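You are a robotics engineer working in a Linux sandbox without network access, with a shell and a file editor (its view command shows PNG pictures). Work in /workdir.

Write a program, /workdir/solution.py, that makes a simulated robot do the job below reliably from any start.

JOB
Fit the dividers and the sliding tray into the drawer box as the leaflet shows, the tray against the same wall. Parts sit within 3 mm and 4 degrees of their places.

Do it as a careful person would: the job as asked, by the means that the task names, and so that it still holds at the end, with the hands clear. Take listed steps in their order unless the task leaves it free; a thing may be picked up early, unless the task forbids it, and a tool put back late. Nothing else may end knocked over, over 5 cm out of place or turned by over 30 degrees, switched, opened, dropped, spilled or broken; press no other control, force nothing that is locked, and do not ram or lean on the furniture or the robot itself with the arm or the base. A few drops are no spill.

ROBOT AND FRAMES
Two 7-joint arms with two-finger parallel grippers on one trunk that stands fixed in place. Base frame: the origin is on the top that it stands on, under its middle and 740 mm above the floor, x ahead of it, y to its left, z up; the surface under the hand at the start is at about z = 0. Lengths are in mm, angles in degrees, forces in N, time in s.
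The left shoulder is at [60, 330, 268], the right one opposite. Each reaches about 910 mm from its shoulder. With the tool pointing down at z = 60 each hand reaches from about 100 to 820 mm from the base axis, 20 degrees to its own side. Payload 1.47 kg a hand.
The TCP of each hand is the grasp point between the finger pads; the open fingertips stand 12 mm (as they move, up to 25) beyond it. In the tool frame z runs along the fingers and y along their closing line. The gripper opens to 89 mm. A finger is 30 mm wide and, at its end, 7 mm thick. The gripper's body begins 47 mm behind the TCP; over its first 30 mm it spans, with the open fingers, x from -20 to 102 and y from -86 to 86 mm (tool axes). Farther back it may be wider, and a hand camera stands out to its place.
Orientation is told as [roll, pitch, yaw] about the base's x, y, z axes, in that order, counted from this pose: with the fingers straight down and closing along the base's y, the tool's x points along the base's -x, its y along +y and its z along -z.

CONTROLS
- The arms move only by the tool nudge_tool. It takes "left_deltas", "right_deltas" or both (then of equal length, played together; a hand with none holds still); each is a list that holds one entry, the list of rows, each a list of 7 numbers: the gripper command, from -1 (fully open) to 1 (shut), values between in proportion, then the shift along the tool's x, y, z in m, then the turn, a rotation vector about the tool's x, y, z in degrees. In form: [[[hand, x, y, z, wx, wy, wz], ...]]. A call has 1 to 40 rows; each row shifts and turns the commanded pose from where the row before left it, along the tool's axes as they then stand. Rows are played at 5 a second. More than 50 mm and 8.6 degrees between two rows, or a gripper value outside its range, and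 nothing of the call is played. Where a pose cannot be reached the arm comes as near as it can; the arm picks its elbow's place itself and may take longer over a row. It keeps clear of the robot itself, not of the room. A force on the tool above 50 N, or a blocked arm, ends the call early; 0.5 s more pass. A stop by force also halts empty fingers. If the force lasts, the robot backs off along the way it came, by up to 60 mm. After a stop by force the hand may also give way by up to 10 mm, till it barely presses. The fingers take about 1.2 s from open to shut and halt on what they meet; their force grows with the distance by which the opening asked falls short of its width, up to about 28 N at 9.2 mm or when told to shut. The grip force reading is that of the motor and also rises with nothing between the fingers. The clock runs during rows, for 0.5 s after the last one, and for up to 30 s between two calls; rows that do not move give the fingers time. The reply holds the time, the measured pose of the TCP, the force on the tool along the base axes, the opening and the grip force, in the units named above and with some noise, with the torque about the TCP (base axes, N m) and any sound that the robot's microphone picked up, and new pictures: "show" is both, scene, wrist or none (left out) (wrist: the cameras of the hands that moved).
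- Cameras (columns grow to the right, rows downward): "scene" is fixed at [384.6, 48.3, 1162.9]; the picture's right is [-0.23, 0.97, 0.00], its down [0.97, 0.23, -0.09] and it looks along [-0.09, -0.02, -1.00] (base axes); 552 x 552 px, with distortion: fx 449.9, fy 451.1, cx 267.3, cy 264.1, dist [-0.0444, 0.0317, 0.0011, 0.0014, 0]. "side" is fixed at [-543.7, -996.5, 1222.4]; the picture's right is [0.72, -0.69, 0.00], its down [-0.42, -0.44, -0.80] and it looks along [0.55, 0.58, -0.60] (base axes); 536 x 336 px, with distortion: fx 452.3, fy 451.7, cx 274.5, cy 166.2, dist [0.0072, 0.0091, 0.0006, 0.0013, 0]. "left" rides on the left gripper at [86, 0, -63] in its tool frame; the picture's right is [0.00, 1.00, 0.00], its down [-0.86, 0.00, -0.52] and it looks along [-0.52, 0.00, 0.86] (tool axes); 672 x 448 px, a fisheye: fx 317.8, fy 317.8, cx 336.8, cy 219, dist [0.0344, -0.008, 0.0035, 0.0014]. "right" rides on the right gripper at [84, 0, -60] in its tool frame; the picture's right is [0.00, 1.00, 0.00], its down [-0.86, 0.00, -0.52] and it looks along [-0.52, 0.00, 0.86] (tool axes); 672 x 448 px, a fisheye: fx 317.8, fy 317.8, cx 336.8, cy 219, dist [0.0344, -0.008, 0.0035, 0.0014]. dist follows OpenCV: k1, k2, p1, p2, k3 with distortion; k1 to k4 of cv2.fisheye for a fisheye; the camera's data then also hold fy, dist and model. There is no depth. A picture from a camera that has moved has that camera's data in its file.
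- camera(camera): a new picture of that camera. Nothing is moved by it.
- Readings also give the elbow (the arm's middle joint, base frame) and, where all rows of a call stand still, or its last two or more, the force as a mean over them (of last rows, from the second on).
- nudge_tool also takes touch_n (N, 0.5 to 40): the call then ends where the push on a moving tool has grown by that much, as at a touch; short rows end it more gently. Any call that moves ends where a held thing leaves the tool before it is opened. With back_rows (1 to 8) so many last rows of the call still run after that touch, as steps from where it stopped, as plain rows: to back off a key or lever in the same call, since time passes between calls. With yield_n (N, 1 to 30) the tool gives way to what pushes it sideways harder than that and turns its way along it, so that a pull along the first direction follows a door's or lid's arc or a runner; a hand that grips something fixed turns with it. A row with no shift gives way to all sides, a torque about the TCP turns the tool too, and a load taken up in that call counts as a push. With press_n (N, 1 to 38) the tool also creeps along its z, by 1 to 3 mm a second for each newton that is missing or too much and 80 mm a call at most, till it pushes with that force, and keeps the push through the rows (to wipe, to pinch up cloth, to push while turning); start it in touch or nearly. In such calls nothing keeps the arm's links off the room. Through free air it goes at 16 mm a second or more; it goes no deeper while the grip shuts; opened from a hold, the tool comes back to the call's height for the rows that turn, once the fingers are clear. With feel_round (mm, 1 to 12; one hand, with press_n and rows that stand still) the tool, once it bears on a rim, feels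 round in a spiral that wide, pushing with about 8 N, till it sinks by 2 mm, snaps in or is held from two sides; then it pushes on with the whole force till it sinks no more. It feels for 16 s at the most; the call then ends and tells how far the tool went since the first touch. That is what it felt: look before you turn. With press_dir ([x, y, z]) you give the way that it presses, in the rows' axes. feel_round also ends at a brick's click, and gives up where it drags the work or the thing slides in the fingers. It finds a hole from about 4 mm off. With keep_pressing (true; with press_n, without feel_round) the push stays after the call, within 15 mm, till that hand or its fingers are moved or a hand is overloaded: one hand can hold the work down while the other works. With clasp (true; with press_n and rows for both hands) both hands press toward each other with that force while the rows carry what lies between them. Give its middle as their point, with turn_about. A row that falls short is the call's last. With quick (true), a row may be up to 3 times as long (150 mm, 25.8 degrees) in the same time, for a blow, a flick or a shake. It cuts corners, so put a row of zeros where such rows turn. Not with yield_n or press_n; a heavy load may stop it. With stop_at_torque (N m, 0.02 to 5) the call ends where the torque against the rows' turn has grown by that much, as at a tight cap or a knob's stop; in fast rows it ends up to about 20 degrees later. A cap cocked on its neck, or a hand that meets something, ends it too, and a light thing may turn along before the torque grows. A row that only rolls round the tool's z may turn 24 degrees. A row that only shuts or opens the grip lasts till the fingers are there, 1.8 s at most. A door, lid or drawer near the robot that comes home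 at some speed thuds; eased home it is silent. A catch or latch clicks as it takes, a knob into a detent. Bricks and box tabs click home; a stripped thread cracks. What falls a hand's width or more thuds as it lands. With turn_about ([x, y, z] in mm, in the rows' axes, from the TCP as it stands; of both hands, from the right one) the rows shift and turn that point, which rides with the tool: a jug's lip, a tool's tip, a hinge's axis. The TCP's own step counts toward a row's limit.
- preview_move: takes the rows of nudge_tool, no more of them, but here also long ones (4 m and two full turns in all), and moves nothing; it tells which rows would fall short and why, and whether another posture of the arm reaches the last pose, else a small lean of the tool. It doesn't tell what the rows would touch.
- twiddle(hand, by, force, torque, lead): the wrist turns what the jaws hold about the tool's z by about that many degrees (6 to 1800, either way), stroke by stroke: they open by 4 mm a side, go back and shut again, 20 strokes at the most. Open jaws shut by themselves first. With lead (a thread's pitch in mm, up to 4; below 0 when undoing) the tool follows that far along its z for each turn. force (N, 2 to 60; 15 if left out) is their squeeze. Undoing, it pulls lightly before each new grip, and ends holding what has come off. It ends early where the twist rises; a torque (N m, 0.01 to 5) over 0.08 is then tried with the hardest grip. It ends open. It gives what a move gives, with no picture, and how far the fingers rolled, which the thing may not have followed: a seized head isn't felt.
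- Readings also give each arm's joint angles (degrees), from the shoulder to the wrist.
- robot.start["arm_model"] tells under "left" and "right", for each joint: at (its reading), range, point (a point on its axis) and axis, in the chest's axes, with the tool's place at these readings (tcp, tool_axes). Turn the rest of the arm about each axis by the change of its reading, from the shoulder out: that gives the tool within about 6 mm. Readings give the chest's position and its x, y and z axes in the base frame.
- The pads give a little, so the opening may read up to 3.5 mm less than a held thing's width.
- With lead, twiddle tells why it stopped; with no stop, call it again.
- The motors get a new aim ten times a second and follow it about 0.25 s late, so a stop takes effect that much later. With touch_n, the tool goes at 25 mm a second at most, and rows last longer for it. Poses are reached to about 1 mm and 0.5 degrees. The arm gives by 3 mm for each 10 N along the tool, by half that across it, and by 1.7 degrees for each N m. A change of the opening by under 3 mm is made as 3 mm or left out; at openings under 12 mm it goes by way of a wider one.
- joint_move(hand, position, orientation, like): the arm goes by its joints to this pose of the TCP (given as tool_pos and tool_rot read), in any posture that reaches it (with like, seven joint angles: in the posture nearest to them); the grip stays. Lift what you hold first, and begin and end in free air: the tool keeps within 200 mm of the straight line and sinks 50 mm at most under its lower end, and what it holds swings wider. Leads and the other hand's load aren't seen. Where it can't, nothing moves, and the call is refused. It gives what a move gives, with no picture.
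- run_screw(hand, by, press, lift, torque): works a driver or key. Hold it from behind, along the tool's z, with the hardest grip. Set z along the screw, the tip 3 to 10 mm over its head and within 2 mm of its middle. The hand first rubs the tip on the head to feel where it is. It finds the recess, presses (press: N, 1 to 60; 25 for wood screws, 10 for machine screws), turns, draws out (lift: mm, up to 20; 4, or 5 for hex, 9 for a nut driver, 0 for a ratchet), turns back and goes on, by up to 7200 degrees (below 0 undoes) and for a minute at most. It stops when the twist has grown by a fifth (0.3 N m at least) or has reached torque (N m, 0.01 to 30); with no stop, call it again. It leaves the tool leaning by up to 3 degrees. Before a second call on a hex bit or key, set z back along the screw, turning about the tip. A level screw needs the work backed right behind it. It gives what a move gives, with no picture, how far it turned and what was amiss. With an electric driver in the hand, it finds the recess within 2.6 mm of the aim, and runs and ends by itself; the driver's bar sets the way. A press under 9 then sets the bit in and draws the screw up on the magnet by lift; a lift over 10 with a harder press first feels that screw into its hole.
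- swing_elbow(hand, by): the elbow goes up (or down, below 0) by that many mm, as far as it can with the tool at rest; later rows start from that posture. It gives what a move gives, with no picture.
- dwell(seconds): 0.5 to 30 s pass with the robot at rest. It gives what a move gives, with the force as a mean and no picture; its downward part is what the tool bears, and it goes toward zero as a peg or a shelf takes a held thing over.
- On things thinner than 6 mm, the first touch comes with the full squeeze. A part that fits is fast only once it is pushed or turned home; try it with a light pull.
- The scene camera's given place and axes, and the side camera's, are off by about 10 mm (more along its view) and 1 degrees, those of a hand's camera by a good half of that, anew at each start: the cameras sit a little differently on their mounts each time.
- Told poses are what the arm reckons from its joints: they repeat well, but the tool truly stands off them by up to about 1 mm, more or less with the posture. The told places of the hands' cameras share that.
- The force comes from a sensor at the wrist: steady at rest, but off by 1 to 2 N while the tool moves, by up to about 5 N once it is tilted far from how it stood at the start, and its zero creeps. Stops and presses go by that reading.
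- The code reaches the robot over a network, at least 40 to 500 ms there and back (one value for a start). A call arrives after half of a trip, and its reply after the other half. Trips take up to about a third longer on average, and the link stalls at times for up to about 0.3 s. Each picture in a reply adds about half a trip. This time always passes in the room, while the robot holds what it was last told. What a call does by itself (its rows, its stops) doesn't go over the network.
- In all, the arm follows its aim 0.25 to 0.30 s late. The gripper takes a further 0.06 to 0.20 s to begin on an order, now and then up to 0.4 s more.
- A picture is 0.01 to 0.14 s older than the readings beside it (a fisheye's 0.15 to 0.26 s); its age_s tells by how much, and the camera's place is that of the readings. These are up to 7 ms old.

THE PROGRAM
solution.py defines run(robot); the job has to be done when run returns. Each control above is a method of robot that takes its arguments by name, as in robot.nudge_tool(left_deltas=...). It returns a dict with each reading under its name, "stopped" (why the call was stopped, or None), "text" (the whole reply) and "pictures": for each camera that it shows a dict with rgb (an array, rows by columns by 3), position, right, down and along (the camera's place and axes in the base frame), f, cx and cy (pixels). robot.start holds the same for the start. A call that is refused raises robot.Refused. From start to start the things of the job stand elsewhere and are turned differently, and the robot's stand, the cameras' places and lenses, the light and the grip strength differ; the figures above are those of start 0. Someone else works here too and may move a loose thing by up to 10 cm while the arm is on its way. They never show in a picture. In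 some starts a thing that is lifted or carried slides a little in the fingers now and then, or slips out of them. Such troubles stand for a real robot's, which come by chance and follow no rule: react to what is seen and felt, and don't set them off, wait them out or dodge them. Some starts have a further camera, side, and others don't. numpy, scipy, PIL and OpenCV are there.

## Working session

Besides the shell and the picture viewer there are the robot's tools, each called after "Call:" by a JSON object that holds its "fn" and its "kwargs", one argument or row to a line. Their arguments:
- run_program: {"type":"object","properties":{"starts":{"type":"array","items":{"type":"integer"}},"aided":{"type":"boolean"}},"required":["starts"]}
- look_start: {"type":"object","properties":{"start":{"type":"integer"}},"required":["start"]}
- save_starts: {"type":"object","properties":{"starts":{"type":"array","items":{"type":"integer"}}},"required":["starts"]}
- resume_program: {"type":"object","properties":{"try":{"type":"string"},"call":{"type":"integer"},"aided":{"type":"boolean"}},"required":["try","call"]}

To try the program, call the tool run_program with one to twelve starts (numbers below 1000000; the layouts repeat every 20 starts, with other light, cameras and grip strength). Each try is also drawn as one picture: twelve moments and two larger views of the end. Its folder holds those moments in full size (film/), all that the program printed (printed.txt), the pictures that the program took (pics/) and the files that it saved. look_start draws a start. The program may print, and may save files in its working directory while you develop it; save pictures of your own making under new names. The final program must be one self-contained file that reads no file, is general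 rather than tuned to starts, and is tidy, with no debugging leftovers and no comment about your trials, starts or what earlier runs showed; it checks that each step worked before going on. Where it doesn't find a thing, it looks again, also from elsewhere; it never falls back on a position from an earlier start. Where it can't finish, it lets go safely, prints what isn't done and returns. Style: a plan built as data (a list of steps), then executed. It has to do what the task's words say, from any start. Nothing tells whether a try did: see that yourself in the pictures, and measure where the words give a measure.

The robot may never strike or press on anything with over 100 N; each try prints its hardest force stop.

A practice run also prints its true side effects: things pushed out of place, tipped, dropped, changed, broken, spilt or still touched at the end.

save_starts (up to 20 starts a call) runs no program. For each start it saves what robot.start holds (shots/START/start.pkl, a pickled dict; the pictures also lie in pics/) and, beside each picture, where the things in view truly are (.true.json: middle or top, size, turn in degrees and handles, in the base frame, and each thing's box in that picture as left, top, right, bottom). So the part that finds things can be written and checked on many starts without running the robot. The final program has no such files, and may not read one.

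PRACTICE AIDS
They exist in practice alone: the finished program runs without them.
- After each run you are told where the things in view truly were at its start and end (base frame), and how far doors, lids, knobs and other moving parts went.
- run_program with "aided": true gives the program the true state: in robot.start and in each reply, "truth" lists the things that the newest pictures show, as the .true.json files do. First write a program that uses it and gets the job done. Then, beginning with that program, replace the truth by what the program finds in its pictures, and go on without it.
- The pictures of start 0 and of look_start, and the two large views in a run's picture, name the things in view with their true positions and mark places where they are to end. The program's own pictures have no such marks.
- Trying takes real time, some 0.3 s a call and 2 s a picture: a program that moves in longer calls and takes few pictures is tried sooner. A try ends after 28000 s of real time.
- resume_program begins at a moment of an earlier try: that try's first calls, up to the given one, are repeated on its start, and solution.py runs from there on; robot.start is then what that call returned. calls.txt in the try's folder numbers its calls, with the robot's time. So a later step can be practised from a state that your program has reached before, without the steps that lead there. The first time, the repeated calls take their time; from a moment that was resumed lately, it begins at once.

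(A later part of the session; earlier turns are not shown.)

```bash
cd /workdir; for s in 0 2 3 5 9 10 12 14 15 17 18; do echo "== $s"; grep -E "REL|BOTTOM|held thing|limit|sound|hear" runs/006_start$s/printed.txt | sed -E 's/ divider//; s/ +/ /g' | awk '/REL lift/{printf "\n%s", $0; next} {printf " |%s", $0}' | sed -E 's/REL (lift|hover|grip) //g; s/\[[0-9.]+, [0-9.]+\] //g' | cut -c1-260; echo; done
```

```text
== 0

 long [-1. -0.1 26.4] 0.0 0 gap 6.0 27.4 | long [-0.9 0.5 27.1] -90.0 0 gap 6.0 27.0 | BOTTOM -0.10000000000000142
 long [ 0.4 0.3 27.7] 0.0 0 gap 6.0 27.0 | long [-0.3 0.5 27.7] -90.0 0 gap 6.0 27.4 | BOTTOM -0.09999999999999432
 cross [ 0.2 0.2 28. ] 0.0 0 gap 6.0 27.2 | cross [-0.2 0.1 27.9] 0.0 0 gap 6.0 26.5 | BOTTOM -0.19999999999999574
 cross [-0.6 -0.3 26.9] 0.0 0 gap 6.0 27.1 | cross [-0.7 -0.2 27. ] 0.0 0 gap 6.0 26.6 | BOTTOM -0.20000000000000284
 cross [-0.1 0.4 27.3] 0.0 0 gap 6.0 26.7 | cross [-0.2 0.7 27.8] 0.0 0 gap 6.0 27.1 | BOTTOM -0.19999999999999574
 cross [-0.7 -0.6 39.7] 0.0 1 gap 6.0 27.6 | cross [-0.5 -0.3 39.6] 0.0 1 gap 6.0 27.5 | BOTTOM -0.20000000000000284 | sliding tray [ 0.4 -47.9 19. ] -90.0 0 gap 8.0 27.9
 sliding tray [ 1. -48. 18.7] -90.0 0 gap 8.0 28.4 | sliding tray [ 0.8 -47.7 19.1] -90.0 0 gap 8.0 27.5 | BOTTOM 0.09999999999999432
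 tray [-0.2 -0.5 21.8] 0.0 0 gap 6.0 27.5 | tray [ 0.3 -0.3 22.1] 90.0 0 gap 6.0 27.1 | BOTTOM -0.20000000000000284
 tray [-0.1 0.2 24.2] 0.0 0 gap 6.0 27.3 | tray [-0.2 -0.4 24.5] 90.0 0 gap 6.0 27.1 | BOTTOM -0.4000000000000057
 tray [-1.2 0.2 23.5] 0.0 0 gap 6.0 27.5 | tray [-1.2 -0.2 23.8] 90.0 0 gap 6.0 27.3 | BOTTOM 0.0

== 2

 long [-1. -0.9 27.4] 0.0 0 gap 6.1 27.0 | long [-1.6 -0.5 27.4] -90.0 0 gap 6.1 27.9 | BOTTOM 82.7
 long [-1. -1.2 28. ] 0.0 0 gap 6.1 27.0 | long [-2.2 -0.7 27.7] -90.0 0 gap 6.1 27.3 | BOTTOM 0.0
 cross [-0.3 -1.4 27.3] 0.0 0 gap 6.1 26.9 | cross [ 0.1 -0.4 27. ] 0.0 0 gap 6.1 27.3 | BOTTOM -7.105427357601002e-15
 cross [-0.2 -0.5 27.3] 0.0 0 gap 6.1 27.3 | cross [ 1. -0.5 27. ] 0.0 0 gap 6.1 27.0 | BOTTOM 0.29999999999999716
 cross [-1.2 -1.2 27.7] 0.0 0 gap 6.1 26.8 | cross [ 0.2 0. 27.2] 0.0 0 gap 6.1 26.9 | BOTTOM -0.10000000000000853
 cross [-0.7 -1. 39.7] 0.0 1 gap 6.1 27.2 | cross [-0. -0.8 38.9] 0.0 0 gap 6.1 27.4 | BOTTOM 0.0 | sliding tray [ 1.4 -48.1 20.2] -90.0 0 gap 8.0 27.2
 sliding tray [ 0.8 -47.7 20.1] -90.0 0 gap 8.0 27.9 | sliding tray [ 1.2 -48.2 21. ] -90.0 0 gap 8.0 28.3 | BOTTOM 0.09999999999999432
 tray [-1.2 -0.4 22.3] 0.0 0 gap 6.1 26.7 | tray [-1.3 -0.1 25.5] 90.0 1 gap 6.1 27.4 | BOTTOM 2.799999999999997
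 tray [ 0.2 0.3 23. ] 0.0 0 gap 6.1 27.4 | tray [ 0.1 0.4 25.2] 90.0 0 gap 6.1 27.7 | BOTTOM 30.700000000000003
 tray [-1.1 0.3 23.7] 0.0 0 gap 6.1 27.1 | tray [-0.9 -0.1 25. ] 90.0 0 gap 6.1 27.1 | BOTTOM 1.4000000000000057

== 3

 long [ 0.6 0.6 26.2] 0.0 0 gap 6.1 27.1 | long [-0.4 -0.7 26.6] -90.0 0 gap 6.1 27.3 | BOTTOM 0.4000000000000057
 long [ 0.3 0.1 26.6] 0.0 0 gap 6.1 27.8 | long [ 0. -0.1 27. ] -90.0 0 gap 6.1 27.3 | BOTTOM 0.3999999999999986
 cross [ 0.9 0.4 27. ] 0.0 0 gap 6.1 27.0 | cross [ 0. -0. 28.] 0.0 0 gap 6.1 27.1 | BOTTOM 0.10000000000000142
 cross [ 0.2 0. 28. ] 0.0 0 gap 6.1 27.2 | cross [-0.7 -0.4 28.3] 0.0 0 gap 6.1 26.9 | BOTTOM 7.105427357601002e-15
 cross [ 0.4 0.3 27. ] 0.0 0 gap 6.1 26.7 | cross [-0.2 -0.2 27.3] 0.0 0 gap 6.1 27.3 | BOTTOM 0.29999999999999716
 cross [-0.6 0.1 39.3] 0.0 1 gap 6.1 27.4 | cross [-0.6 -0.5 40. ] 0.0 1 gap 6.1 27.5 | BOTTOM 0.0 | sliding tray [ -0.2 -48.1 18.7] -90.0 0 gap 8.0 27.7
 sliding tray [ -0.3 -48.4 19.2] -90.0 1 gap 8.0 27.6 | sliding tray [ 0.2 -48.5 18.6] -90.0 1 gap 8.0 27.7 | BOTTOM 0.20000000000000284
 tray [ 0.3 0.5 22.7] 0.0 0 gap 6.1 27.1 | tray [ 0.2 -0.1 23.2] 90.0 0 gap 6.1 27.6 | BOTTOM 0.30000000000001137
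 tray [-0.3 -0.5 24.1] 0.0 0 gap 6.1 27.2 | tray [-0.4 0.2 23.7] 90.0 0 gap 6.1 27.1 | BOTTOM 29.60000000000001
 tray [-1.4 -0.1 24.4] 0.0 0 gap 6.1 27.5 | tray [-1.2 -0.3 24.2] 90.0 1 gap 6.1 27.0 | BOTTOM -0.19999999999998863

== 5

 long [-0.4 0.4 27.3] 0.0 0 gap 6.1 27.3 | long [-0.8 0.1 27.1] -90.0 0 gap 6.1 27.4 | BOTTOM 0.10000000000000142 | l to [371. 451. 87.] err [-1.2 -0.5 0.2] [0. 0. 0.] f [-0.2 -0.1 0. ] tq [ 0.01 -0.04 0. ] gap 0.0 t 61.8 stopped in row 4 (left hand): the held
 long [-3.000e-01 -1.000e-01 1.404e+02] 0.0 0 gap 0.0 23.0 | long [ 0.5 79.9 120.7] -90.0 0 gap 0.0 22.5
 cross [-1. 0. 27.3] 0.0 0 gap 6.1 27.5 | cross [-1.1 0.6 27.9] 0.0 0 gap 6.1 27.1 | BOTTOM -0.20000000000000284
 cross [-1.3 0. 27.7] 0.0 0 gap 6.1 26.6 | cross [-0.1 0. 27.4] 0.0 0 gap 6.1 27.5 | BOTTOM -0.3999999999999986
 cross [ 0.1 -0.4 28.2] 0.0 0 gap 6.1 27.1 | cross [ 0.4 0.4 28.2] 0.0 0 gap 6.1 27.1 | BOTTOM 7.105427357601002e-15
 cross [-0.1 -0.1 39.1] 0.0 1 gap 6.1 26.7 | cross [-0.7 -0.3 38.8] 0.0 1 gap 6.1 27.0 | BOTTOM -0.09999999999999432 | sliding tray [ 2.3 -48. 19.6] -90.0 0 gap 8.0 28.5
 sliding tray [ 2.2 -47.9 19.7] -90.0 0 gap 8.0 27.5 | sliding tray [ 2.4 -48.2 19.9] -90.0 0 gap 8.0 27.8 | BOTTOM 0.29999999999999716
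 tray [ 0.2 -0.1 22.9] 0.0 0 gap 6.1 26.9 | tray [ 0.4 -0.2 26.5] 90.0 0 gap 6.1 27.3 | BOTTOM 31.700000000000003
 tray [ 0.1 -0.4 25.3] 0.0 0 gap 6.1 27.3 | tray [ 0.1 -0.4 24.9] 90.0 0 gap 6.1 26.8 | BOTTOM 0.0
 tray [-0.4 0.3 24.8] 0.0 0 gap 6.1 26.7 | tray [-0.6 -0.3 24.8] 90.0 0 gap 6.1 27.6 | BOTTOM 29.5

== 9

 long [ 0.4 -0.3 27.1] 0.0 0 gap 6.0 27.1 | long [ 0.5 0. 27.2] -90.0 0 gap 6.0 26.9 | BOTTOM 0.0
 long [ 0.6 -0. 27.3] 0.0 0 gap 6.0 27.4 | long [ 0.5 0.4 27.5] -90.0 0 gap 6.0 27.5 | BOTTOM -0.10000000000000142
 cross [-0.2 0.3 27.4] 0.0 0 gap 6.0 27.3 | cross [-0.8 0.1 27. ] 0.0 0 gap 6.0 27.4 | BOTTOM 0.20000000000000284
 cross [-0.8 0.1 27.3] 0.0 0 gap 6.0 26.9 | cross [-0.8 -0.3 28.2] 0.0 0 gap 6.0 27.3 | BOTTOM 0.09999999999999432
 cross [-1.2 0.2 27.8] 0.0 0 gap 6.0 27.3 | cross [-0.4 0.3 27.4] 0.0 0 gap 6.0 26.8 | BOTTOM 0.4000000000000057
 cross [ 0.4 0.2 39.7] 0.0 1 gap 6.0 27.0 | cross [-0. -0.1 39.1] 0.0 1 gap 6.0 27.7 | BOTTOM -0.10000000000000853 | sliding tray [ -0.1 -48.2 19. ] -90.0 0 gap 7.9 27.7
 sliding tray [ -0.2 -48.1 19. ] -90.0 0 gap 7.9 27.7 | sliding tray [ -0.7 -48.4 19.5] -90.0 0 gap 7.9 27.9 | BOTTOM 0.20000000000000284
 tray [ 0.7 -0.3 22.9] 0.0 0 gap 6.0 27.2 | tray [ 0.5 -0.1 22.6] 90.0 0 gap 6.0 27.4 | BOTTOM 0.0
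 tray [-0.2 0.2 23.9] 0.0 0 gap 6.0 26.7 | tray [-1. 0.2 23.5] 90.0 0 gap 6.0 27.4 | BOTTOM -0.20000000000000284
 tray [-0.7 0.4 24. ] 0.0 0 gap 6.0 26.6 | tray [-0.3 -0.3 23.5] 90.0 0 gap 6.0 27.3 | BOTTOM 0.09999999999999432

== 10

 long [ 0.2 -0.3 27.1] 0.0 0 gap 6.0 27.6 | long [-0.6 0.1 27.4] -90.0 0 gap 6.0 27.0 | BOTTOM -0.20000000000000284
 long [-0.7 -0.5 28. ] 0.0 0 gap 6.0 27.0 | long [-0.5 -0.5 28.1] -90.0 0 gap 6.0 27.4 | BOTTOM -0.09999999999999432 |lift l to [371. 315. 176.7] err [ 0.4 -0.4 -65.1] [0. 0. 0.] f [ 0.3 -0.2 -0.1] tq [0.04 0.04 0. ] gap 0.0 t 98.4 stopped in row 1 (left hand)
 cross [-1.4 -1.4 76.6] 0.0 0 gap 0.0 22.6 | cross [ -10.1 -225.8 130.4] 0.0 0 gap 0.0 22.7
 cross [-0.4 0.2 27.3] 0.0 0 gap 6.0 27.2 | cross [ 0. 0.1 27.1] 0.0 0 gap 6.0 26.9 | BOTTOM 0.30000000000000426
 cross [-0.2 0.1 27. ] 0.0 0 gap 6.0 27.8 | cross [ 0. -0.4 27.3] 0.0 0 gap 6.0 26.8 | BOTTOM 0.20000000000000284
 cross [-0.8 -0.4 39.8] 0.0 0 gap 6.0 27.1 | cross [-0.9 -0.2 39.6] 0.0 0 gap 6.0 27.0 | BOTTOM 0.0 | sliding tray [ 0.4 -47.7 19.7] -90.0 0 gap 8.1 28.1
 sliding tray [ 1.3 -48.4 19.8] -90.0 0 gap 8.1 28.1 | sliding tray [ 0.6 -47.7 20.2] -90.0 0 gap 8.1 27.7 | BOTTOM 0.0
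 tray [ 0.1 0.1 27.7] 0.0 0 gap 6.0 27.6 | tray [-0.1 0.3 28.2] 90.0 1 gap 6.0 27.6 | BOTTOM 5.400000000000006
 tray [-0.7 -0.2 23.5] 0.0 0 gap 6.0 27.1 | tray [-0.7 0. 23.3] 90.0 0 gap 6.0 27.2 | BOTTOM 28.799999999999983
 tray [ 1.1 -0.3 26.9] 0.0 0 gap 6.0 27.3 | tray [ 0.9 -0.5 27.6] 90.0 1 gap 6.0 27.2 | BOTTOM 30.000000000000014

== 12

 long [-0. -0.1 26.4] 0.0 0 gap 6.1 24.0 | long [-0.3 -0. 26.9] -90.0 1 gap 6.1 24.2 | BOTTOM 0.29999999999999716
 long [-0. -0.3 27.2] 0.0 0 gap 6.1 24.5 | long [ 0.4 -0.4 27.6] -90.0 0 gap 6.1 23.9 | BOTTOM 0.10000000000000853
 cross [-0.1 -0.6 27.1] 0.0 0 gap 6.1 24.0 | cross [-0.2 0.5 26.6] 0.0 0 gap 6.1 24.1 | BOTTOM 0.10000000000000142
 cross [-0.5 -0.1 27.6] 0.0 0 gap 6.1 24.6 | cross [-0.1 0.1 27.6] 0.0 0 gap 6.1 24.5 | BOTTOM 0.20000000000000284
 cross [ 0.1 -0.4 27.8] 0.0 0 gap 6.1 24.2 | cross [-0. 0. 27.8] 0.0 0 gap 6.1 24.0 | BOTTOM 0.29999999999999716
 cross [-0.8 0.1 40.1] 0.0 1 gap 6.1 24.4 | cross [-0.7 0.3 39.5] 0.0 0 gap 6.1 24.6 | BOTTOM 0.0 | sliding tray [ 0.3 -47.9 19. ] -90.0 0 gap 8.0 25.2
 sliding tray [ 0. -47.9 18.9] -90.0 0 gap 8.0 24.8 | sliding tray [ 0.9 -48. 19.1] -90.0 0 gap 8.0 25.2 | BOTTOM 0.09999999999999432
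 tray [ 0.9 0.6 24.3] 0.0 0 gap 6.1 24.6 | tray [ 0.6 0.2 24.5] 90.0 0 gap 6.1 24.6 | BOTTOM -0.20000000000000284
 tray [ 0.1 0.3 23.3] 0.0 0 gap 6.1 24.0 | tray [-1.2 0.7 23.9] 90.0 0 gap 6.1 23.9 | BOTTOM 29.10000000000001
 tray [ 0. 0.4 20.1] 0.0 0 gap 6.1 24.3 | tray [-0. 0.8 20.1] 90.0 1 gap 6.1 24.3 | BOTTOM -0.20000000000000284

== 14

 long [-0.7 -0.4 27.5] 0.0 0 gap 5.9 27.2 | long [-0.7 0.1 26.9] -90.0 0 gap 5.9 27.1 | BOTTOM -0.10000000000000853
 long [-0.8 0.2 27.3] 0.0 0 gap 5.9 27.0 | long [-0.7 0.1 26.7] -90.0 0 gap 5.9 26.7 | BOTTOM -0.19999999999999574
 cross [-0.8 0.3 28.1] 0.0 0 gap 5.9 27.1 | cross [-0.5 0.7 27.3] 0.0 0 gap 5.9 27.1 | BOTTOM 0.09999999999999432
 cross [-1. 0.6 27.7] 0.0 0 gap 5.9 27.5 | cross [-1.5 0. 28.2] 0.0 0 gap 5.9 27.3 | BOTTOM 0.09999999999999432
 cross [-1.4 0.3 26.4] 0.0 0 gap 5.9 27.0 | cross [-1.3 -0.1 25.9] 0.0 0 gap 5.9 26.7 | BOTTOM -0.19999999999999574
 cross [-0.1 -0.4 39.5] 0.0 1 gap 5.9 26.9 | cross [-0.1 0.7 39.9] 0.0 0 gap 5.9 27.4 | BOTTOM -0.10000000000000853 | sliding tray [ 0. -47.6 18.4] -90.0 0 gap 8.1 28.0
 sliding tray [ 0. -47.9 18.1] -90.0 0 gap 8.1 27.1 | sliding tray [ -0.9 -48.1 18.7] -90.0 0 gap 8.1 27.6 | BOTTOM 0.30000000000001137
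 tray [ 0.2 0.1 22.7] 0.0 0 gap 5.9 27.1 | tray [ 0.9 0.4 22.4] 90.0 0 gap 5.9 26.6 | BOTTOM -0.20000000000000284
 tray [ 0.1 0.4 25.1] 0.0 0 gap 5.9 27.4 | tray [ 0.3 -0.3 25. ] 90.0 0 gap 5.9 26.6 | BOTTOM 0.0
 tray [-0.1 -0. 22.9] 0.0 0 gap 5.9 26.8 | tray [ 0.1 0.4 22.7] 90.0 0 gap 5.9 27.4 | BOTTOM -0.30000000000001137

== 15

 long [ 0.1 0.4 27.2] 0.0 0 gap 6.0 27.8 | long [-0.4 -0.3 27.1] -90.0 0 gap 6.0 27.1 | BOTTOM -0.19999999999999574
 long [-0.6 0. 27.8] 0.0 0 gap 6.0 27.4 | long [-1.5 0.2 27.7] -90.0 0 gap 6.0 27.3 | BOTTOM -0.10000000000000142
 cross [-1.5 -0. 27.6] 0.0 0 gap 6.0 27.4 | cross [-0.8 0. 26.8] 0.0 0 gap 6.0 26.7 | BOTTOM -0.20000000000000284
 cross [-0.1 0.4 27.5] 0.0 0 gap 6.0 26.8 | cross [-0.9 -0. 27.2] 0.0 0 gap 6.0 27.0 | BOTTOM 0.09999999999999432
 cross [-0.3 0.4 27.6] 0.0 0 gap 6.0 27.3 | cross [-0.5 -0.1 27.8] 0.0 0 gap 6.0 26.8 | BOTTOM 0.10000000000000142
 cross [-0.2 -0.3 39.9] 0.0 0 gap 6.0 26.9 | cross [-0.4 0.2 39.2] 0.0 0 gap 6.0 27.4 | BOTTOM -0.09999999999999432 | sliding tray [ 1.6 -48.4 18.9] -90.0 0 gap 8.1 27.9
 sliding tray [ 1.5 -48.4 18.7] -90.0 0 gap 8.1 27.7 | sliding tray [ 1. -47.9 19.8] -90.0 0 gap 8.1 28.1 | BOTTOM 0.4000000000000057
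 tray [-0.5 -0.3 23.6] 0.0 0 gap 6.0 27.3 | tray [ 0.1 -0.2 23.3] 90.0 0 gap 6.0 26.6 | BOTTOM -0.10000000000000853
 tray [ 0.2 -0.1 23.4] 0.0 0 gap 6.0 27.4 | tray [-0.3 -0.2 23.4] 90.0 0 gap 6.0 27.0 | BOTTOM -0.19999999999998863
 tray [-1.1 0. 23.4] 0.0 0 gap 6.0 27.3 | tray [-0.6 0.4 23.8] 90.0 0 gap 6.0 26.8 | BOTTOM 0.09999999999999432

== 17

 long [-0.1 -0.3 26.8] 0.0 0 gap 6.1 27.1 | long [-0.2 0.1 27.1] -90.0 0 gap 6.1 26.8 | BOTTOM -0.09999999999999432
 long [-0.1 0.3 27.4] 0.0 0 gap 6.1 26.9 | long [-0.6 0.3 34.2] -90.0 0 gap 6.1 27.0 | BOTTOM 6.500000000000007
 cross [-1. 0.5 27.8] 0.0 0 gap 6.1 27.2 | cross [-0.4 0. 28.7] 0.0 0 gap 6.1 26.8 | BOTTOM 0.19999999999999574
 cross [-0.3 -0.1 27.2] 0.0 0 gap 6.1 27.4 | cross [-0. -0.2 27.3] 0.0 0 gap 6.1 27.7 | BOTTOM 0.10000000000000142
 cross [ 0.3 -0. 27.6] 0.0 0 gap 6.1 27.0 | cross [ 0.1 0.2 30.6] 0.0 0 gap 6.1 27.4 | BOTTOM 2.799999999999997
 cross [-0.3 0.3 39.6] 0.0 1 gap 6.1 27.2 | cross [ 0.3 -0.1 40.5] 0.0 1 gap 6.1 27.2 | BOTTOM 0.0 | sliding tray [ 1.1 -48.5 18.9] 91.0 0 gap 8.0 27.7
 sliding tray [ 1.4 -48.2 19.1] 91.0 0 gap 8.0 28.2 | sliding tray [ 1.2 -47.9 23.1] 90.0 1 gap 8.0 27.9 | BOTTOM 4.099999999999994
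 tray [ 0.8 -0.4 23. ] 0.0 0 gap 6.1 27.1 | tray [ 0.4 0.6 22.4] 90.0 0 gap 6.1 27.3 | BOTTOM 28.5
 tray [ 1.5 0.1 26. ] 0.0 0 gap 6.1 26.9 | tray [ 1. -0.3 25.8] 90.0 0 gap 6.1 27.2 | BOTTOM 29.69999999999999
 tray [ 0.6 -0.1 23.6] 0.0 0 gap 6.1 27.1 | tray [-0.2 0.3 23.6] 90.0 0 gap 6.1 27.0 | BOTTOM -0.20000000000000284

== 18

 long [-0.3 -0.3 28.4] 0.0 0 gap 5.9 26.9 | long [-0.4 -0.2 27.9] -90.0 0 gap 5.9 27.2 | BOTTOM 0.10000000000000853
 long [-0.7 0. 28.2] 0.0 0 gap 5.9 26.7 | long [ 0. -0.5 28.4] -90.0 0 gap 5.9 27.2 | BOTTOM 0.20000000000000284 |lift l to [371. 365. 174.5] err [ -0.6 0. -65.6] [-0. -0.2 -0.1] f [-1.4 0.1 0. ] tq [-0.02 -0.19 -0.01] gap 0.0 t 101.0 stopped in row 1 (left ha
 cross [-0.7 0. 73.9] 0.0 0 gap 0.0 22.8 | cross [ -10.7 -224. 129.1] 0.0 0 gap 0.0 22.6
 cross [-0.5 -0.3 28. ] 0.0 0 gap 5.9 27.0 | cross [-0.5 -0.1 30.9] 0.0 0 gap 5.9 26.8 | BOTTOM 2.4000000000000057
 cross [ 0.3 -0.1 27.7] 0.0 0 gap 5.9 27.4 | l to [379.8 -60. 174.8] err [ -5.6 176.6 -0.4] [0.2 0. 0. ] f [-0.3 -0.1 -0.4] tq [ 0.01 -0.05 0. ] gap 0.0 t 156.3 stopped in row 4 (left hand): the held thing left the tool; the commanded pose is now the measured 
 cross [-1.3 -2.8 24.8] 0.0 1 gap 12.1 28.0 | cross [-0.9 -2.9 25.3] 0.0 0 gap 12.1 27.9 | BOTTOM 83.8 | sliding tray [ 0.8 -47.5 17.5] -90.0 0 gap 8.2 27.6
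 sliding tray [ 0.6 -47.7 17.2] -90.0 0 gap 8.2 27.8 | sliding tray [ 0.1 -48.7 17.8] -90.0 0 gap 8.2 27.9 | BOTTOM 50.900000000000006
 tray [-0.5 0.6 24.7] 0.0 0 gap 5.9 26.8 | tray [-14.8 -0.3 20. ] 90.0 9 gap 5.9 27.1 | BOTTOM 39.400000000000006
 tray [-0.3 0.3 24.9] 0.0 0 gap 5.9 27.4 | tray [-1.1 0.3 23.8] 90.0 1 gap 5.9 27.0 | BOTTOM 36.80000000000001
 tray [ 0.6 0.3 24.5] 0.0 0 gap 5.9 27.1 | tray [ 0.3 -0.3 26.3] 90.0 4 gap 5.9 27.6 | BOTTOM 40.8
```

```bash
cd /workdir; cat mont.py; ls runs/006_start18/pics | tr '\n' ' '; ls runs/006_start18/film; sed -n '/t 14[0-9]/,/t 19[0-9]/p' runs/006_start18/printed.txt | cut -c1-330
```

```text
import sys,cv2,numpy as np
# usage: mont.py out cols scale files...
out=sys.argv[1]; cols=int(sys.argv[2]); sc=float(sys.argv[3]); fs=sys.argv[4:]
ims=[]
for f in fs:
    im=cv2.imread(f); im=cv2.resize(im,None,fx=sc,fy=sc,interpolation=cv2.INTER_CUBIC if sc>=1 else cv2.INTER_AREA)
    cv2.putText(im,f.split('/')[-1][:-4],(5,18),0,0.6,(0,0,255),2); ims.append(im)
H=max(i.shape[0] for i in ims); W=max(i.shape[1] for i in ims)
ims=[cv2.copyMakeBorder(i,0,H-i.shape[0],0,W-i.shape[1],0) for i in ims]
while len(ims)%cols: ims.append(np.zeros_like(ims[0]))
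cv2.imwrite(out,np.vstack([np.hstack(ims[i:i+cols]) for i in range(0,len(ims),cols)]))
000_left.json 000_left.png 000_right.json 000_right.png 000_scene.json 000_scene.png 000_side.json 000_side.png 002_left.json 002_left.png 005_right.json 005_right.png 008_left.json 008_left.png 010_left.json 010_left.png 011_left.json 011_left.png 013_left.json 013_left.png 016_left.json 016_left.png 022_left.json 022_left.png 025_left.json 025_left.png 032_left.json 032_left.png 035_left.json 035_left.png 041_left.json 041_left.png 044_left.json 044_left.png 048_left.json 048_left.png 051_left.json 051_left.png 057_left.json 057_left.png 060_left.json 060_left.png 062_left.json 062_left.png 062_scene.json 062_scene.png 064_left.json 064_left.png 070_left.json 070_left.png 073_left.json 073_left.png 078_left.json 078_left.png 080_left.json 080_left.png 087_left.json 087_left.png 089_left.json 089_left.png 092_left.json 092_left.png 092_scene.json 092_scene.png 094_left.json 094_left.png 100_left.json 100_left.png 102_left.json 102_left.png 106_left.json 106_left.png 108_right.json 108_right.png 110_right.json 110_right.png 111_right.json 111_right.png 112_right.json 112_right.png 113_right.json 113_right.png 115_right.json 115_right.png 117_right.json 117_right.png 119_right.json 119_right.png 121_right.json 121_right.png 128_right.json 128_right.png 130_right.json 130_right.png 136_right.json 136_right.png 138_right.json 138_right.png 144_right.json 144_right.png 146_right.json 146_right.png 152_right.json 152_right.png 154_right.json 154_right.png 160_right.json 160_right.png 162_right.json 162_right.png 168_right.json 168_right.png 170_right.json 170_right.png 175_right.json 175_right.png 176_right.json 176_right.png 178_scene.json 178_scene.png 00_0s.png
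01_16s.png
02_39s.png
03_60s.png
04_90s.png
05_111s.png
06_145s.png
07_162s.png
08_209s.png
09_246s.png
10_307s.png
11_330s.png
after l to [380.5  52.  190. ] err [ 0.  -0.1 -0.1] [0. 0. 0.] f [-0.2  0.  -0.4] tq [-0.01 -0.03  0.  ] gap 14.0 t 140.5  
  END {'name': 'cross divider', 'centre': [380.0, 52.0, 43.0], 'size': [248.0, 6.0, 45.0], 'yaw': 0.0, 'tilt': 0, 'foot_top_z': [20.0, 65.0]}
 l to [415. 257. 190.] err [-0.8  0.3 -0.6] [-0.1  0.2  0. ] f [-0.3  0.2 -0.2] tq [-0.05 -0.06  0.01] gap 19.9 t 142.9  
look l to [415. 257. 117.] err [-1.1  0.3  0. ] [0. 0. 0.] f [-0.2  0.2  0. ] tq [-0.03 -0.03  0.01] gap 19.9 t 144.6  
  SRC {'name': 'cross divider', 'centre': [371.0, 257.0, 35.0], 'size': [248.0, 6.0, 45.0], 'yaw': 0.0, 'tilt': 0, 'foot_top_z': [12.0, 57.0]}
 l to [371. 257.  89.] err [-0.9  0.6 -0.2] [0. 0. 0.] f [-0.1  0.  -0.1] tq [ 0.   -0.02  0.  ] gap 19.9 t 146.4  
 l to [371. 257.  62.] err [-0.8  0.4 -0.3] [0. 0. 0.] f [-0.2  0.  -0.1] tq [ 0.   -0.02  0.  ] gap 19.9 t 148.9  
 l to [371. 257.  62.] err [-0.7  0.4 -0.2] [0. 0. 0.] f [-0.2  0.  -0.3] tq [ 0.01 -0.05  0.01] gap 5.9 t 151.1  
 l to [371. 257.  87.] err [-0.6 -0.1 -0.5] [0. 0. 0.] f [-0.5  0.1 -0.8] tq [-0.02 -0.07  0.  ] gap 5.9 t 152.8  
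lift l to [371.  257.  174.8] err [-1.3 -0.1 -0.1] [0. 0. 0.] f [-0.2 -0.3 -1.1] tq [ 0.05 -0.03  0.01] gap 5.9 t 154.6  
  REL lift cross divider [ 0.3 -0.1 27.7] 0.0 0 [125.0, 170.0] gap 5.9 27.4
 l to [379.8 -60.  174.8] err [ -5.6 176.6  -0.4] [0.2 0.  0. ] f [-0.3 -0.1 -0.4] tq [ 0.01 -0.05  0.  ] gap 0.0 t 156.3 stopped in row 4 (left hand): the held thing left the tool; the commanded pose is now the measured one ['heard: thud']
hover l to [379.8 -60.  163.8] err [0.1 0.3 0. ] [0.2 0.  0.1] f [-0.6  0.1 -0.2] tq [-0.01 -0.09  0.  ] gap 0.0 t 158.6  
  REL hover cross divider [   0.3 -111.3  121.2] 0.0 0 [20.0, 65.0] gap 0.0 23.0
grip l to [379.8 -60.  163.8] err [ 0.   0.4 -0.3] [0.2 0.  0. ] f [-0.5  0.3 -0.3] tq [-0.04 -0.08  0.  ] gap 14.0 t 160.8  
 l to [379.8 -60.  190. ] err [ 0.2  0.  -0.1] [0.2 0.  0. ] f [-0.2  0.1 -0.5] tq [-0.01 -0.03  0.01] gap 14.0 t 162.3  
 l to [415. 221. 190.] err [-0.2  0.3 -0.2] [-0.2 -0.   0. ] f [-0.1  0.5 -0.2] tq [-0.07 -0.02  0.01] gap 14.0 t 165.1  
look l to [415. 221. 117.] err [-0.5 -0.5  0. ] [0. 0. 0.] f [ 0.1  0.4 -0.4] tq [-0.06  0.02  0.01] gap 14.0 t 166.7  
  SRC {'name': 'cross divider', 'centre': [371.0, 222.0, 35.0], 'size': [248.0, 6.0, 45.0], 'yaw': 0.0, 'tilt': 0, 'foot_top_z': [12.0, 57.0]}
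 l to [371. 222.  89.] err [-0.2  0.   0. ] [0. 0. 0.] f [-0.2  0.1 -0.3] tq [-0.03 -0.03  0.  ] gap 14.0 t 168.6  
 l to [371. 222.  74.] err [-0.2  0.1  0.1] [0. 0. 0.] f [-0.3  0.1 -0.4] tq [-0.01 -0.05  0.  ] gap 14.0 t 170.4  
 l to [371. 222.  74.] err [-0.2  0.6  0.2] [0.2 0.  0. ] f [0.1 2.9 0. ] tq [ 0.08 -0.02 -0.01] gap 12.1 t 176.9  
 l to [371. 222.  99.] err [-0.2 -0.4 -0.3] [ 0.  -0.1  0. ] f [-0.3  0.  -1.2] tq [-0.01 -0.05  0.  ] gap 12.1 t 178.6  
lift l to [371.  222.  187.2] err [ 0.3  0.2 -0.4] [0. 0. 0.] f [-0.3  0.3 -1.3] tq [-0.05 -0.04  0.  ] gap 12.1 t 180.4  
  REL lift cross divider [-1.3 -2.8 24.8] 0.0 1 [139.0, 184.0] gap 12.1 28.0
 l to [380.3 108.  187.2] err [-0.2  0.4 -0.5] [0. 0. 0.] f [ 0.1  0.1 -1. ] tq [-0.02  0.01  0.  ] gap 12.1 t 182.9  
hover l to [380.3 108.  176.2] err [-0.4  0.1  0.1] [0. 0. 0.] f [-0.4  0.2 -1.1] tq [-0.02 -0.06 -0.01] gap 12.1 t 185.3  
  REL hover cross divider [-0.9 -2.9 25.3] 0.0 0 [128.0, 174.0] gap 12.1 27.9
  settled [-0.4  0.1  0.1] [0. 0. 0.]
down l to [380.3 108.   77.2] err [ 0.8 -0.7 88.8] [ 0.  -0.2  0.1] f [0.7 0.1 0.4] tq [ 0.   -0.15  0.02] gap 12.1 t 187.3 stopped in row 5 (left hand): the force on the tool changed by as much as was asked; the commanded pose now lies on the row's line, as far along as the tool got 
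  BOTTOM 83.8
grip l to [381.1 107.3 166. ] err [-1.2  1.1  0.1] [-0.   0.  -0.1] f [ 0.2 -0.1 -0.3] tq [0.01 0.03 0.  ] gap 14.0 t 188.8  
after l to [381.1 107.3 190. ] err [-1.1  0.7  0.1] [-0.   0.  -0.1] f [-0.3  0.2 -0.4] tq [-0.03 -0.04  0.  ] gap 14.0 t 190.2  
```

View /workdir/runs/006_start18/film.png

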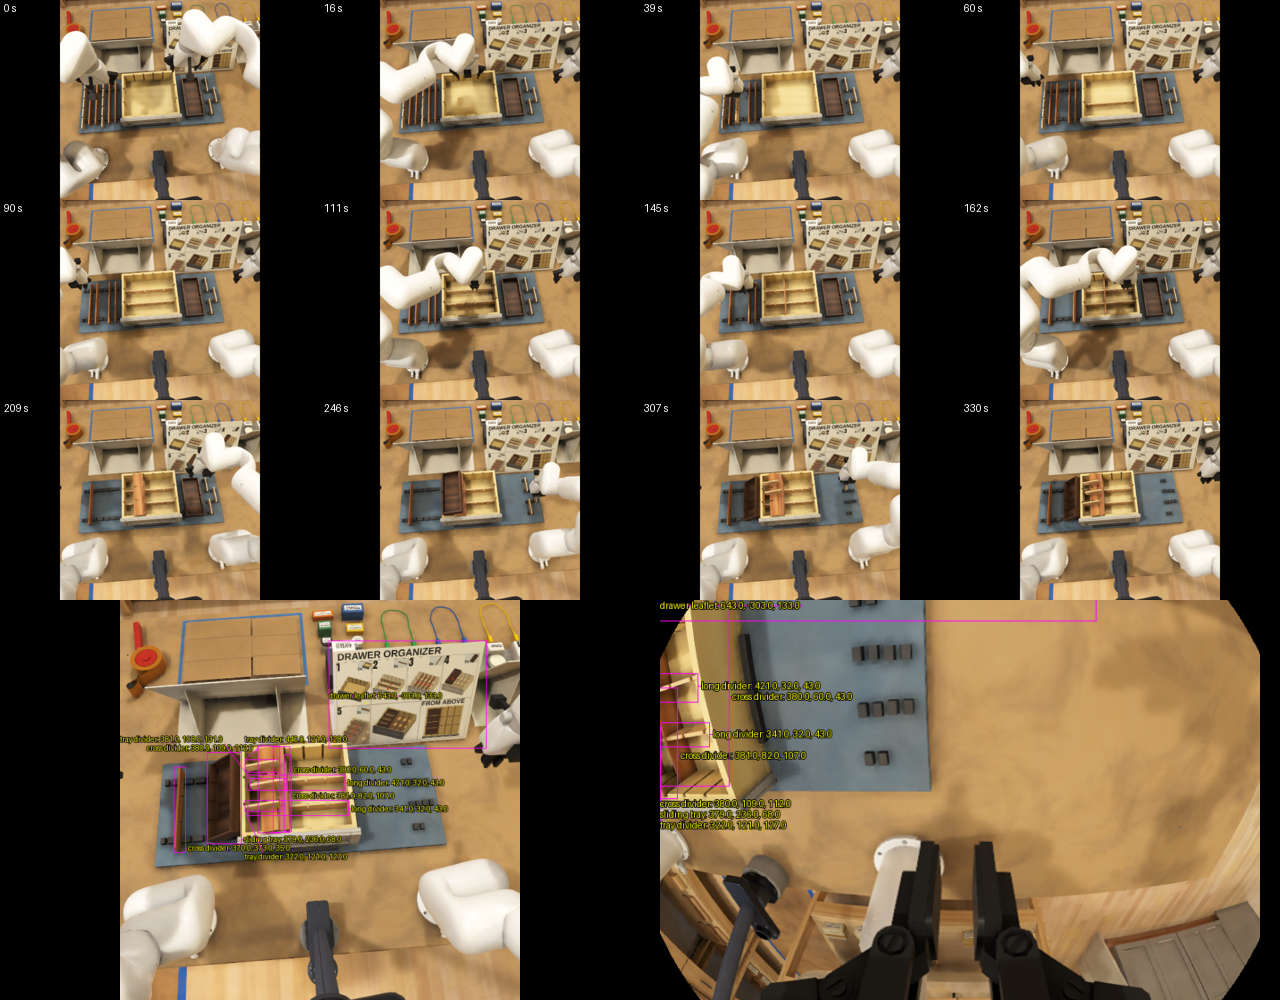

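```bash
cd /workdir; ls runs/006_start0/pics/*.png | tr '\n' ' '; P=runs/006_start0/pics; F=($(ls $P/*_left.png)); python3 mont.py tmp/a.png 3 0.75 ${F[@]:1:12}
```

```text
runs/006_start0/pics/000_left.png runs/006_start0/pics/000_right.png runs/006_start0/pics/000_scene.png runs/006_start0/pics/000_side.png runs/006_start0/pics/002_left.png runs/006_start0/pics/005_right.png runs/006_start0/pics/008_left.png runs/006_start0/pics/009_left.png runs/006_start0/pics/010_left.png runs/006_start0/pics/012_left.png runs/006_start0/pics/014_left.png runs/006_start0/pics/021_left.png runs/006_start0/pics/024_left.png runs/006_start0/pics/029_left.png runs/006_start0/pics/032_left.png runs/006_start0/pics/038_left.png runs/006_start0/pics/041_left.png runs/006_start0/pics/046_left.png runs/006_start0/pics/049_left.png runs/006_start0/pics/055_left.png runs/006_start0/pics/058_left.png runs/006_start0/pics/062_left.png runs/006_start0/pics/065_left.png runs/006_start0/pics/071_left.png runs/006_start0/pics/073_left.png runs/006_start0/pics/078_left.png runs/006_start0/pics/080_left.png runs/006_start0/pics/086_left.png runs/006_start0/pics/089_left.png runs/006_start0/pics/094_left.png runs/006_start0/pics/096_left.png runs/006_start0/pics/102_left.png runs/006_start0/pics/104_left.png runs/006_start0/pics/108_left.png runs/006_start0/pics/111_right.png runs/006_start0/pics/112_right.png runs/006_start0/pics/113_right.png runs/006_start0/pics/114_right.png runs/006_start0/pics/116_right.png runs/006_start0/pics/117_right.png runs/006_start0/pics/119_right.png runs/006_start0/pics/122_right.png runs/006_start0/pics/123_right.png runs/006_start0/pics/130_right.png runs/006_start0/pics/132_right.png runs/006_start0/pics/138_right.png runs/006_start0/pics/140_right.png runs/006_start0/pics/144_right.png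 runs/006_start0/pics/146_right.png runs/006_start0/pics/152_right.png runs/006_start0/pics/154_right.png runs/006_start0/pics/160_right.png runs/006_start0/pics/162_right.png runs/006_start0/pics/168_right.png runs/006_start0/pics/170_right.png runs/006_start0/pics/175_right.png runs/006_start0/pics/176_right.png runs/006_start0/pics/178_scene.png 
```

View /workdir/tmp/a.png

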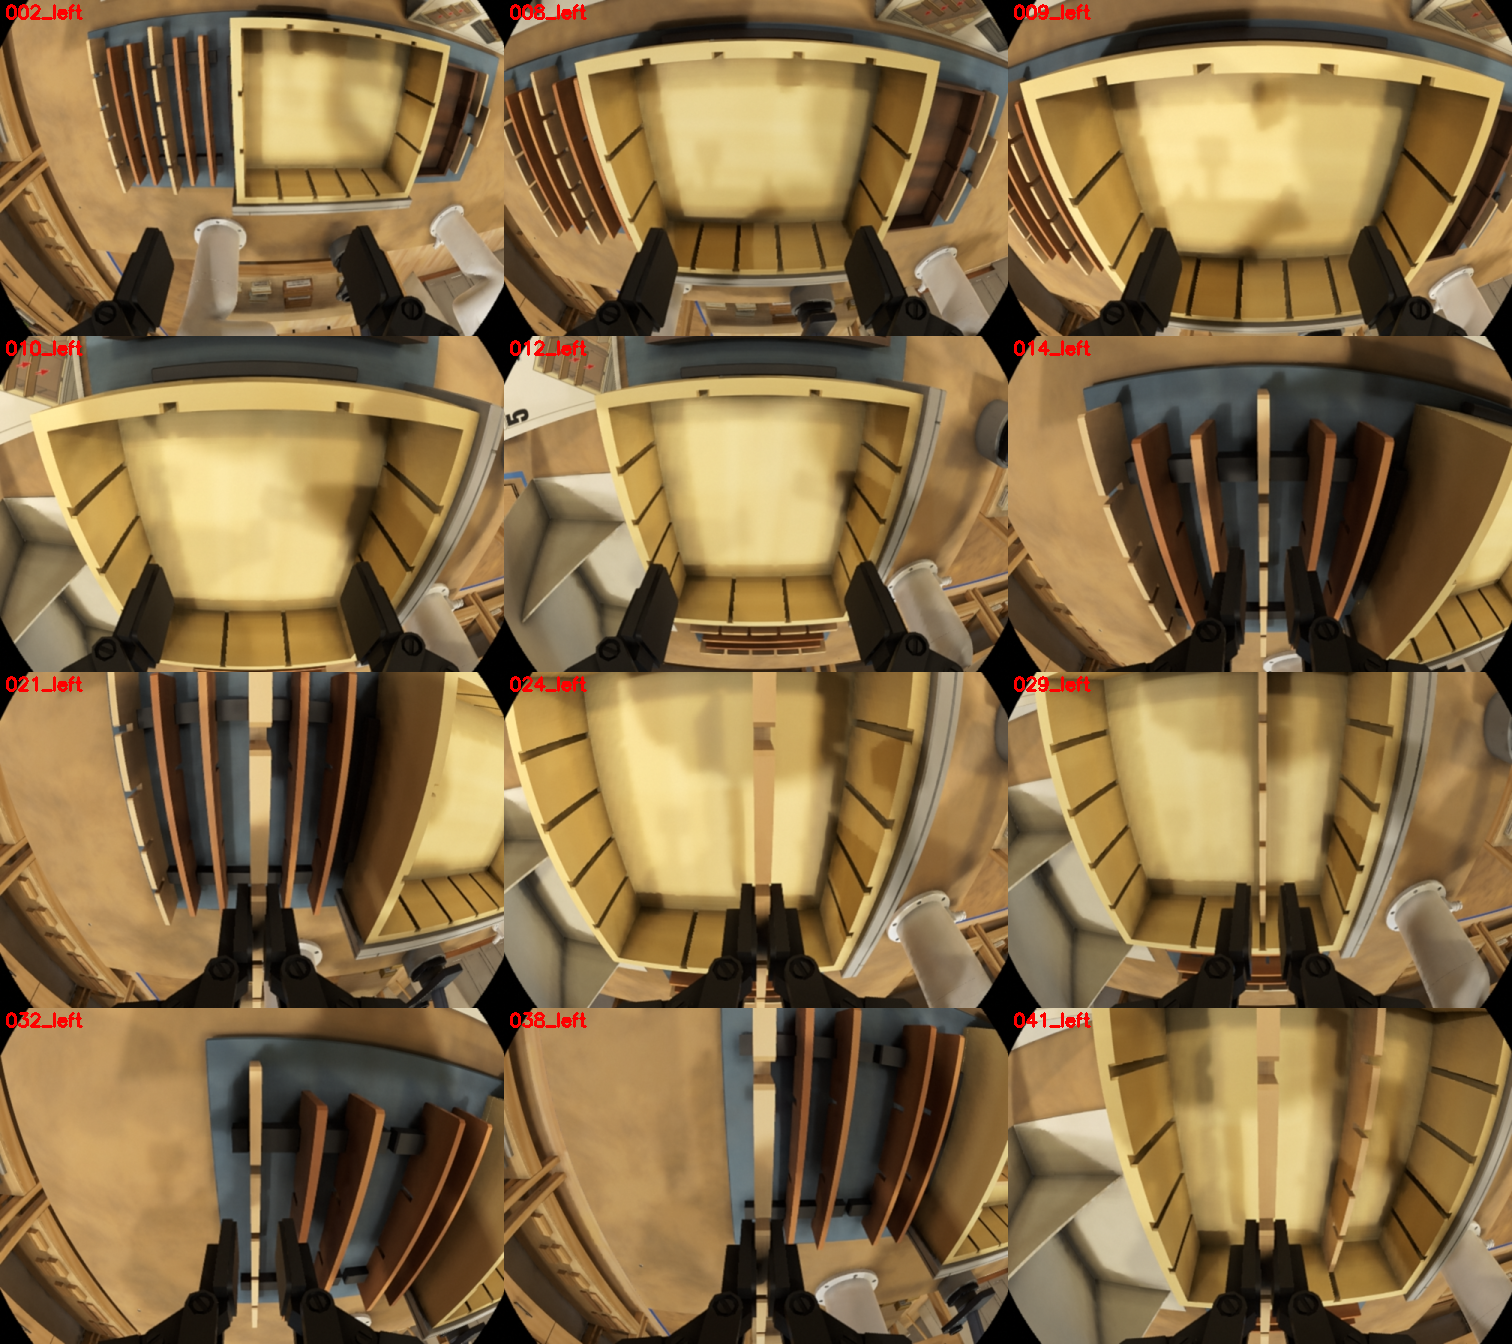

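```bash
cd /workdir; P=runs/006_start0/pics; python3 mont.py tmp/a.png 3 0.75 $P/005_right.png $P/111_right.png $P/116_right.png $P/117_right.png $P/119_right.png $P/123_right.png $P/130_right.png $P/132_right.png $P/138_right.png $P/140_right.png $P/168_right.png $P/176_right.png
```

```text
(no output)
```

View /workdir/tmp/a.png

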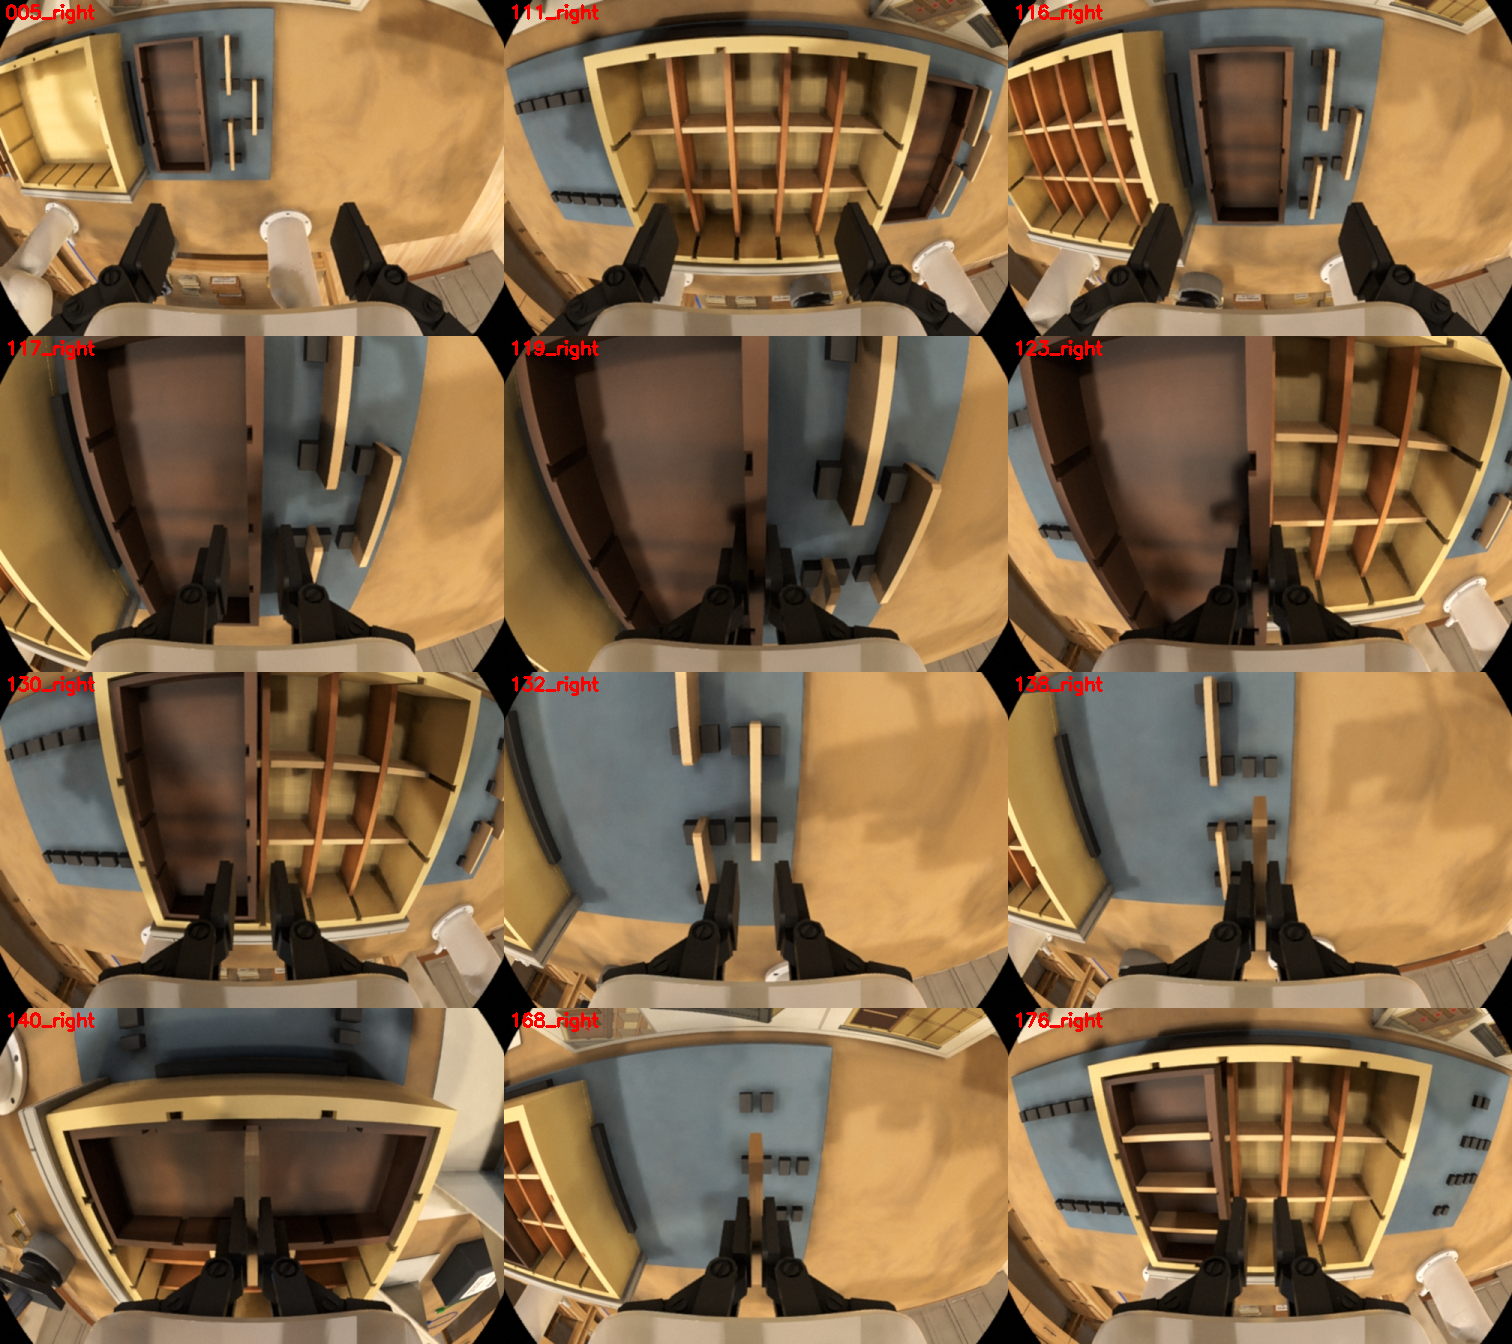

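```bash
cd /workdir; python3 mont.py tmp/a.png 4 0.55 $(for s in 0 2 3 5 7 9 10 12 14 15 17 18; do ls runs/006_start$s/pics/*_left.png | sed -n 2p; done) $(for s in 0 2 3 5 7 9 10 12 14 15 17 18; do ls runs/006_start$s/pics/*_right.png | sed -n 2p; done); python3 mont.py tmp/b.png 5 0.55 $(for s in $(seq 0 19); do ls shots/$s/pics/*scene.png; done)
```

```text
(no output)
```

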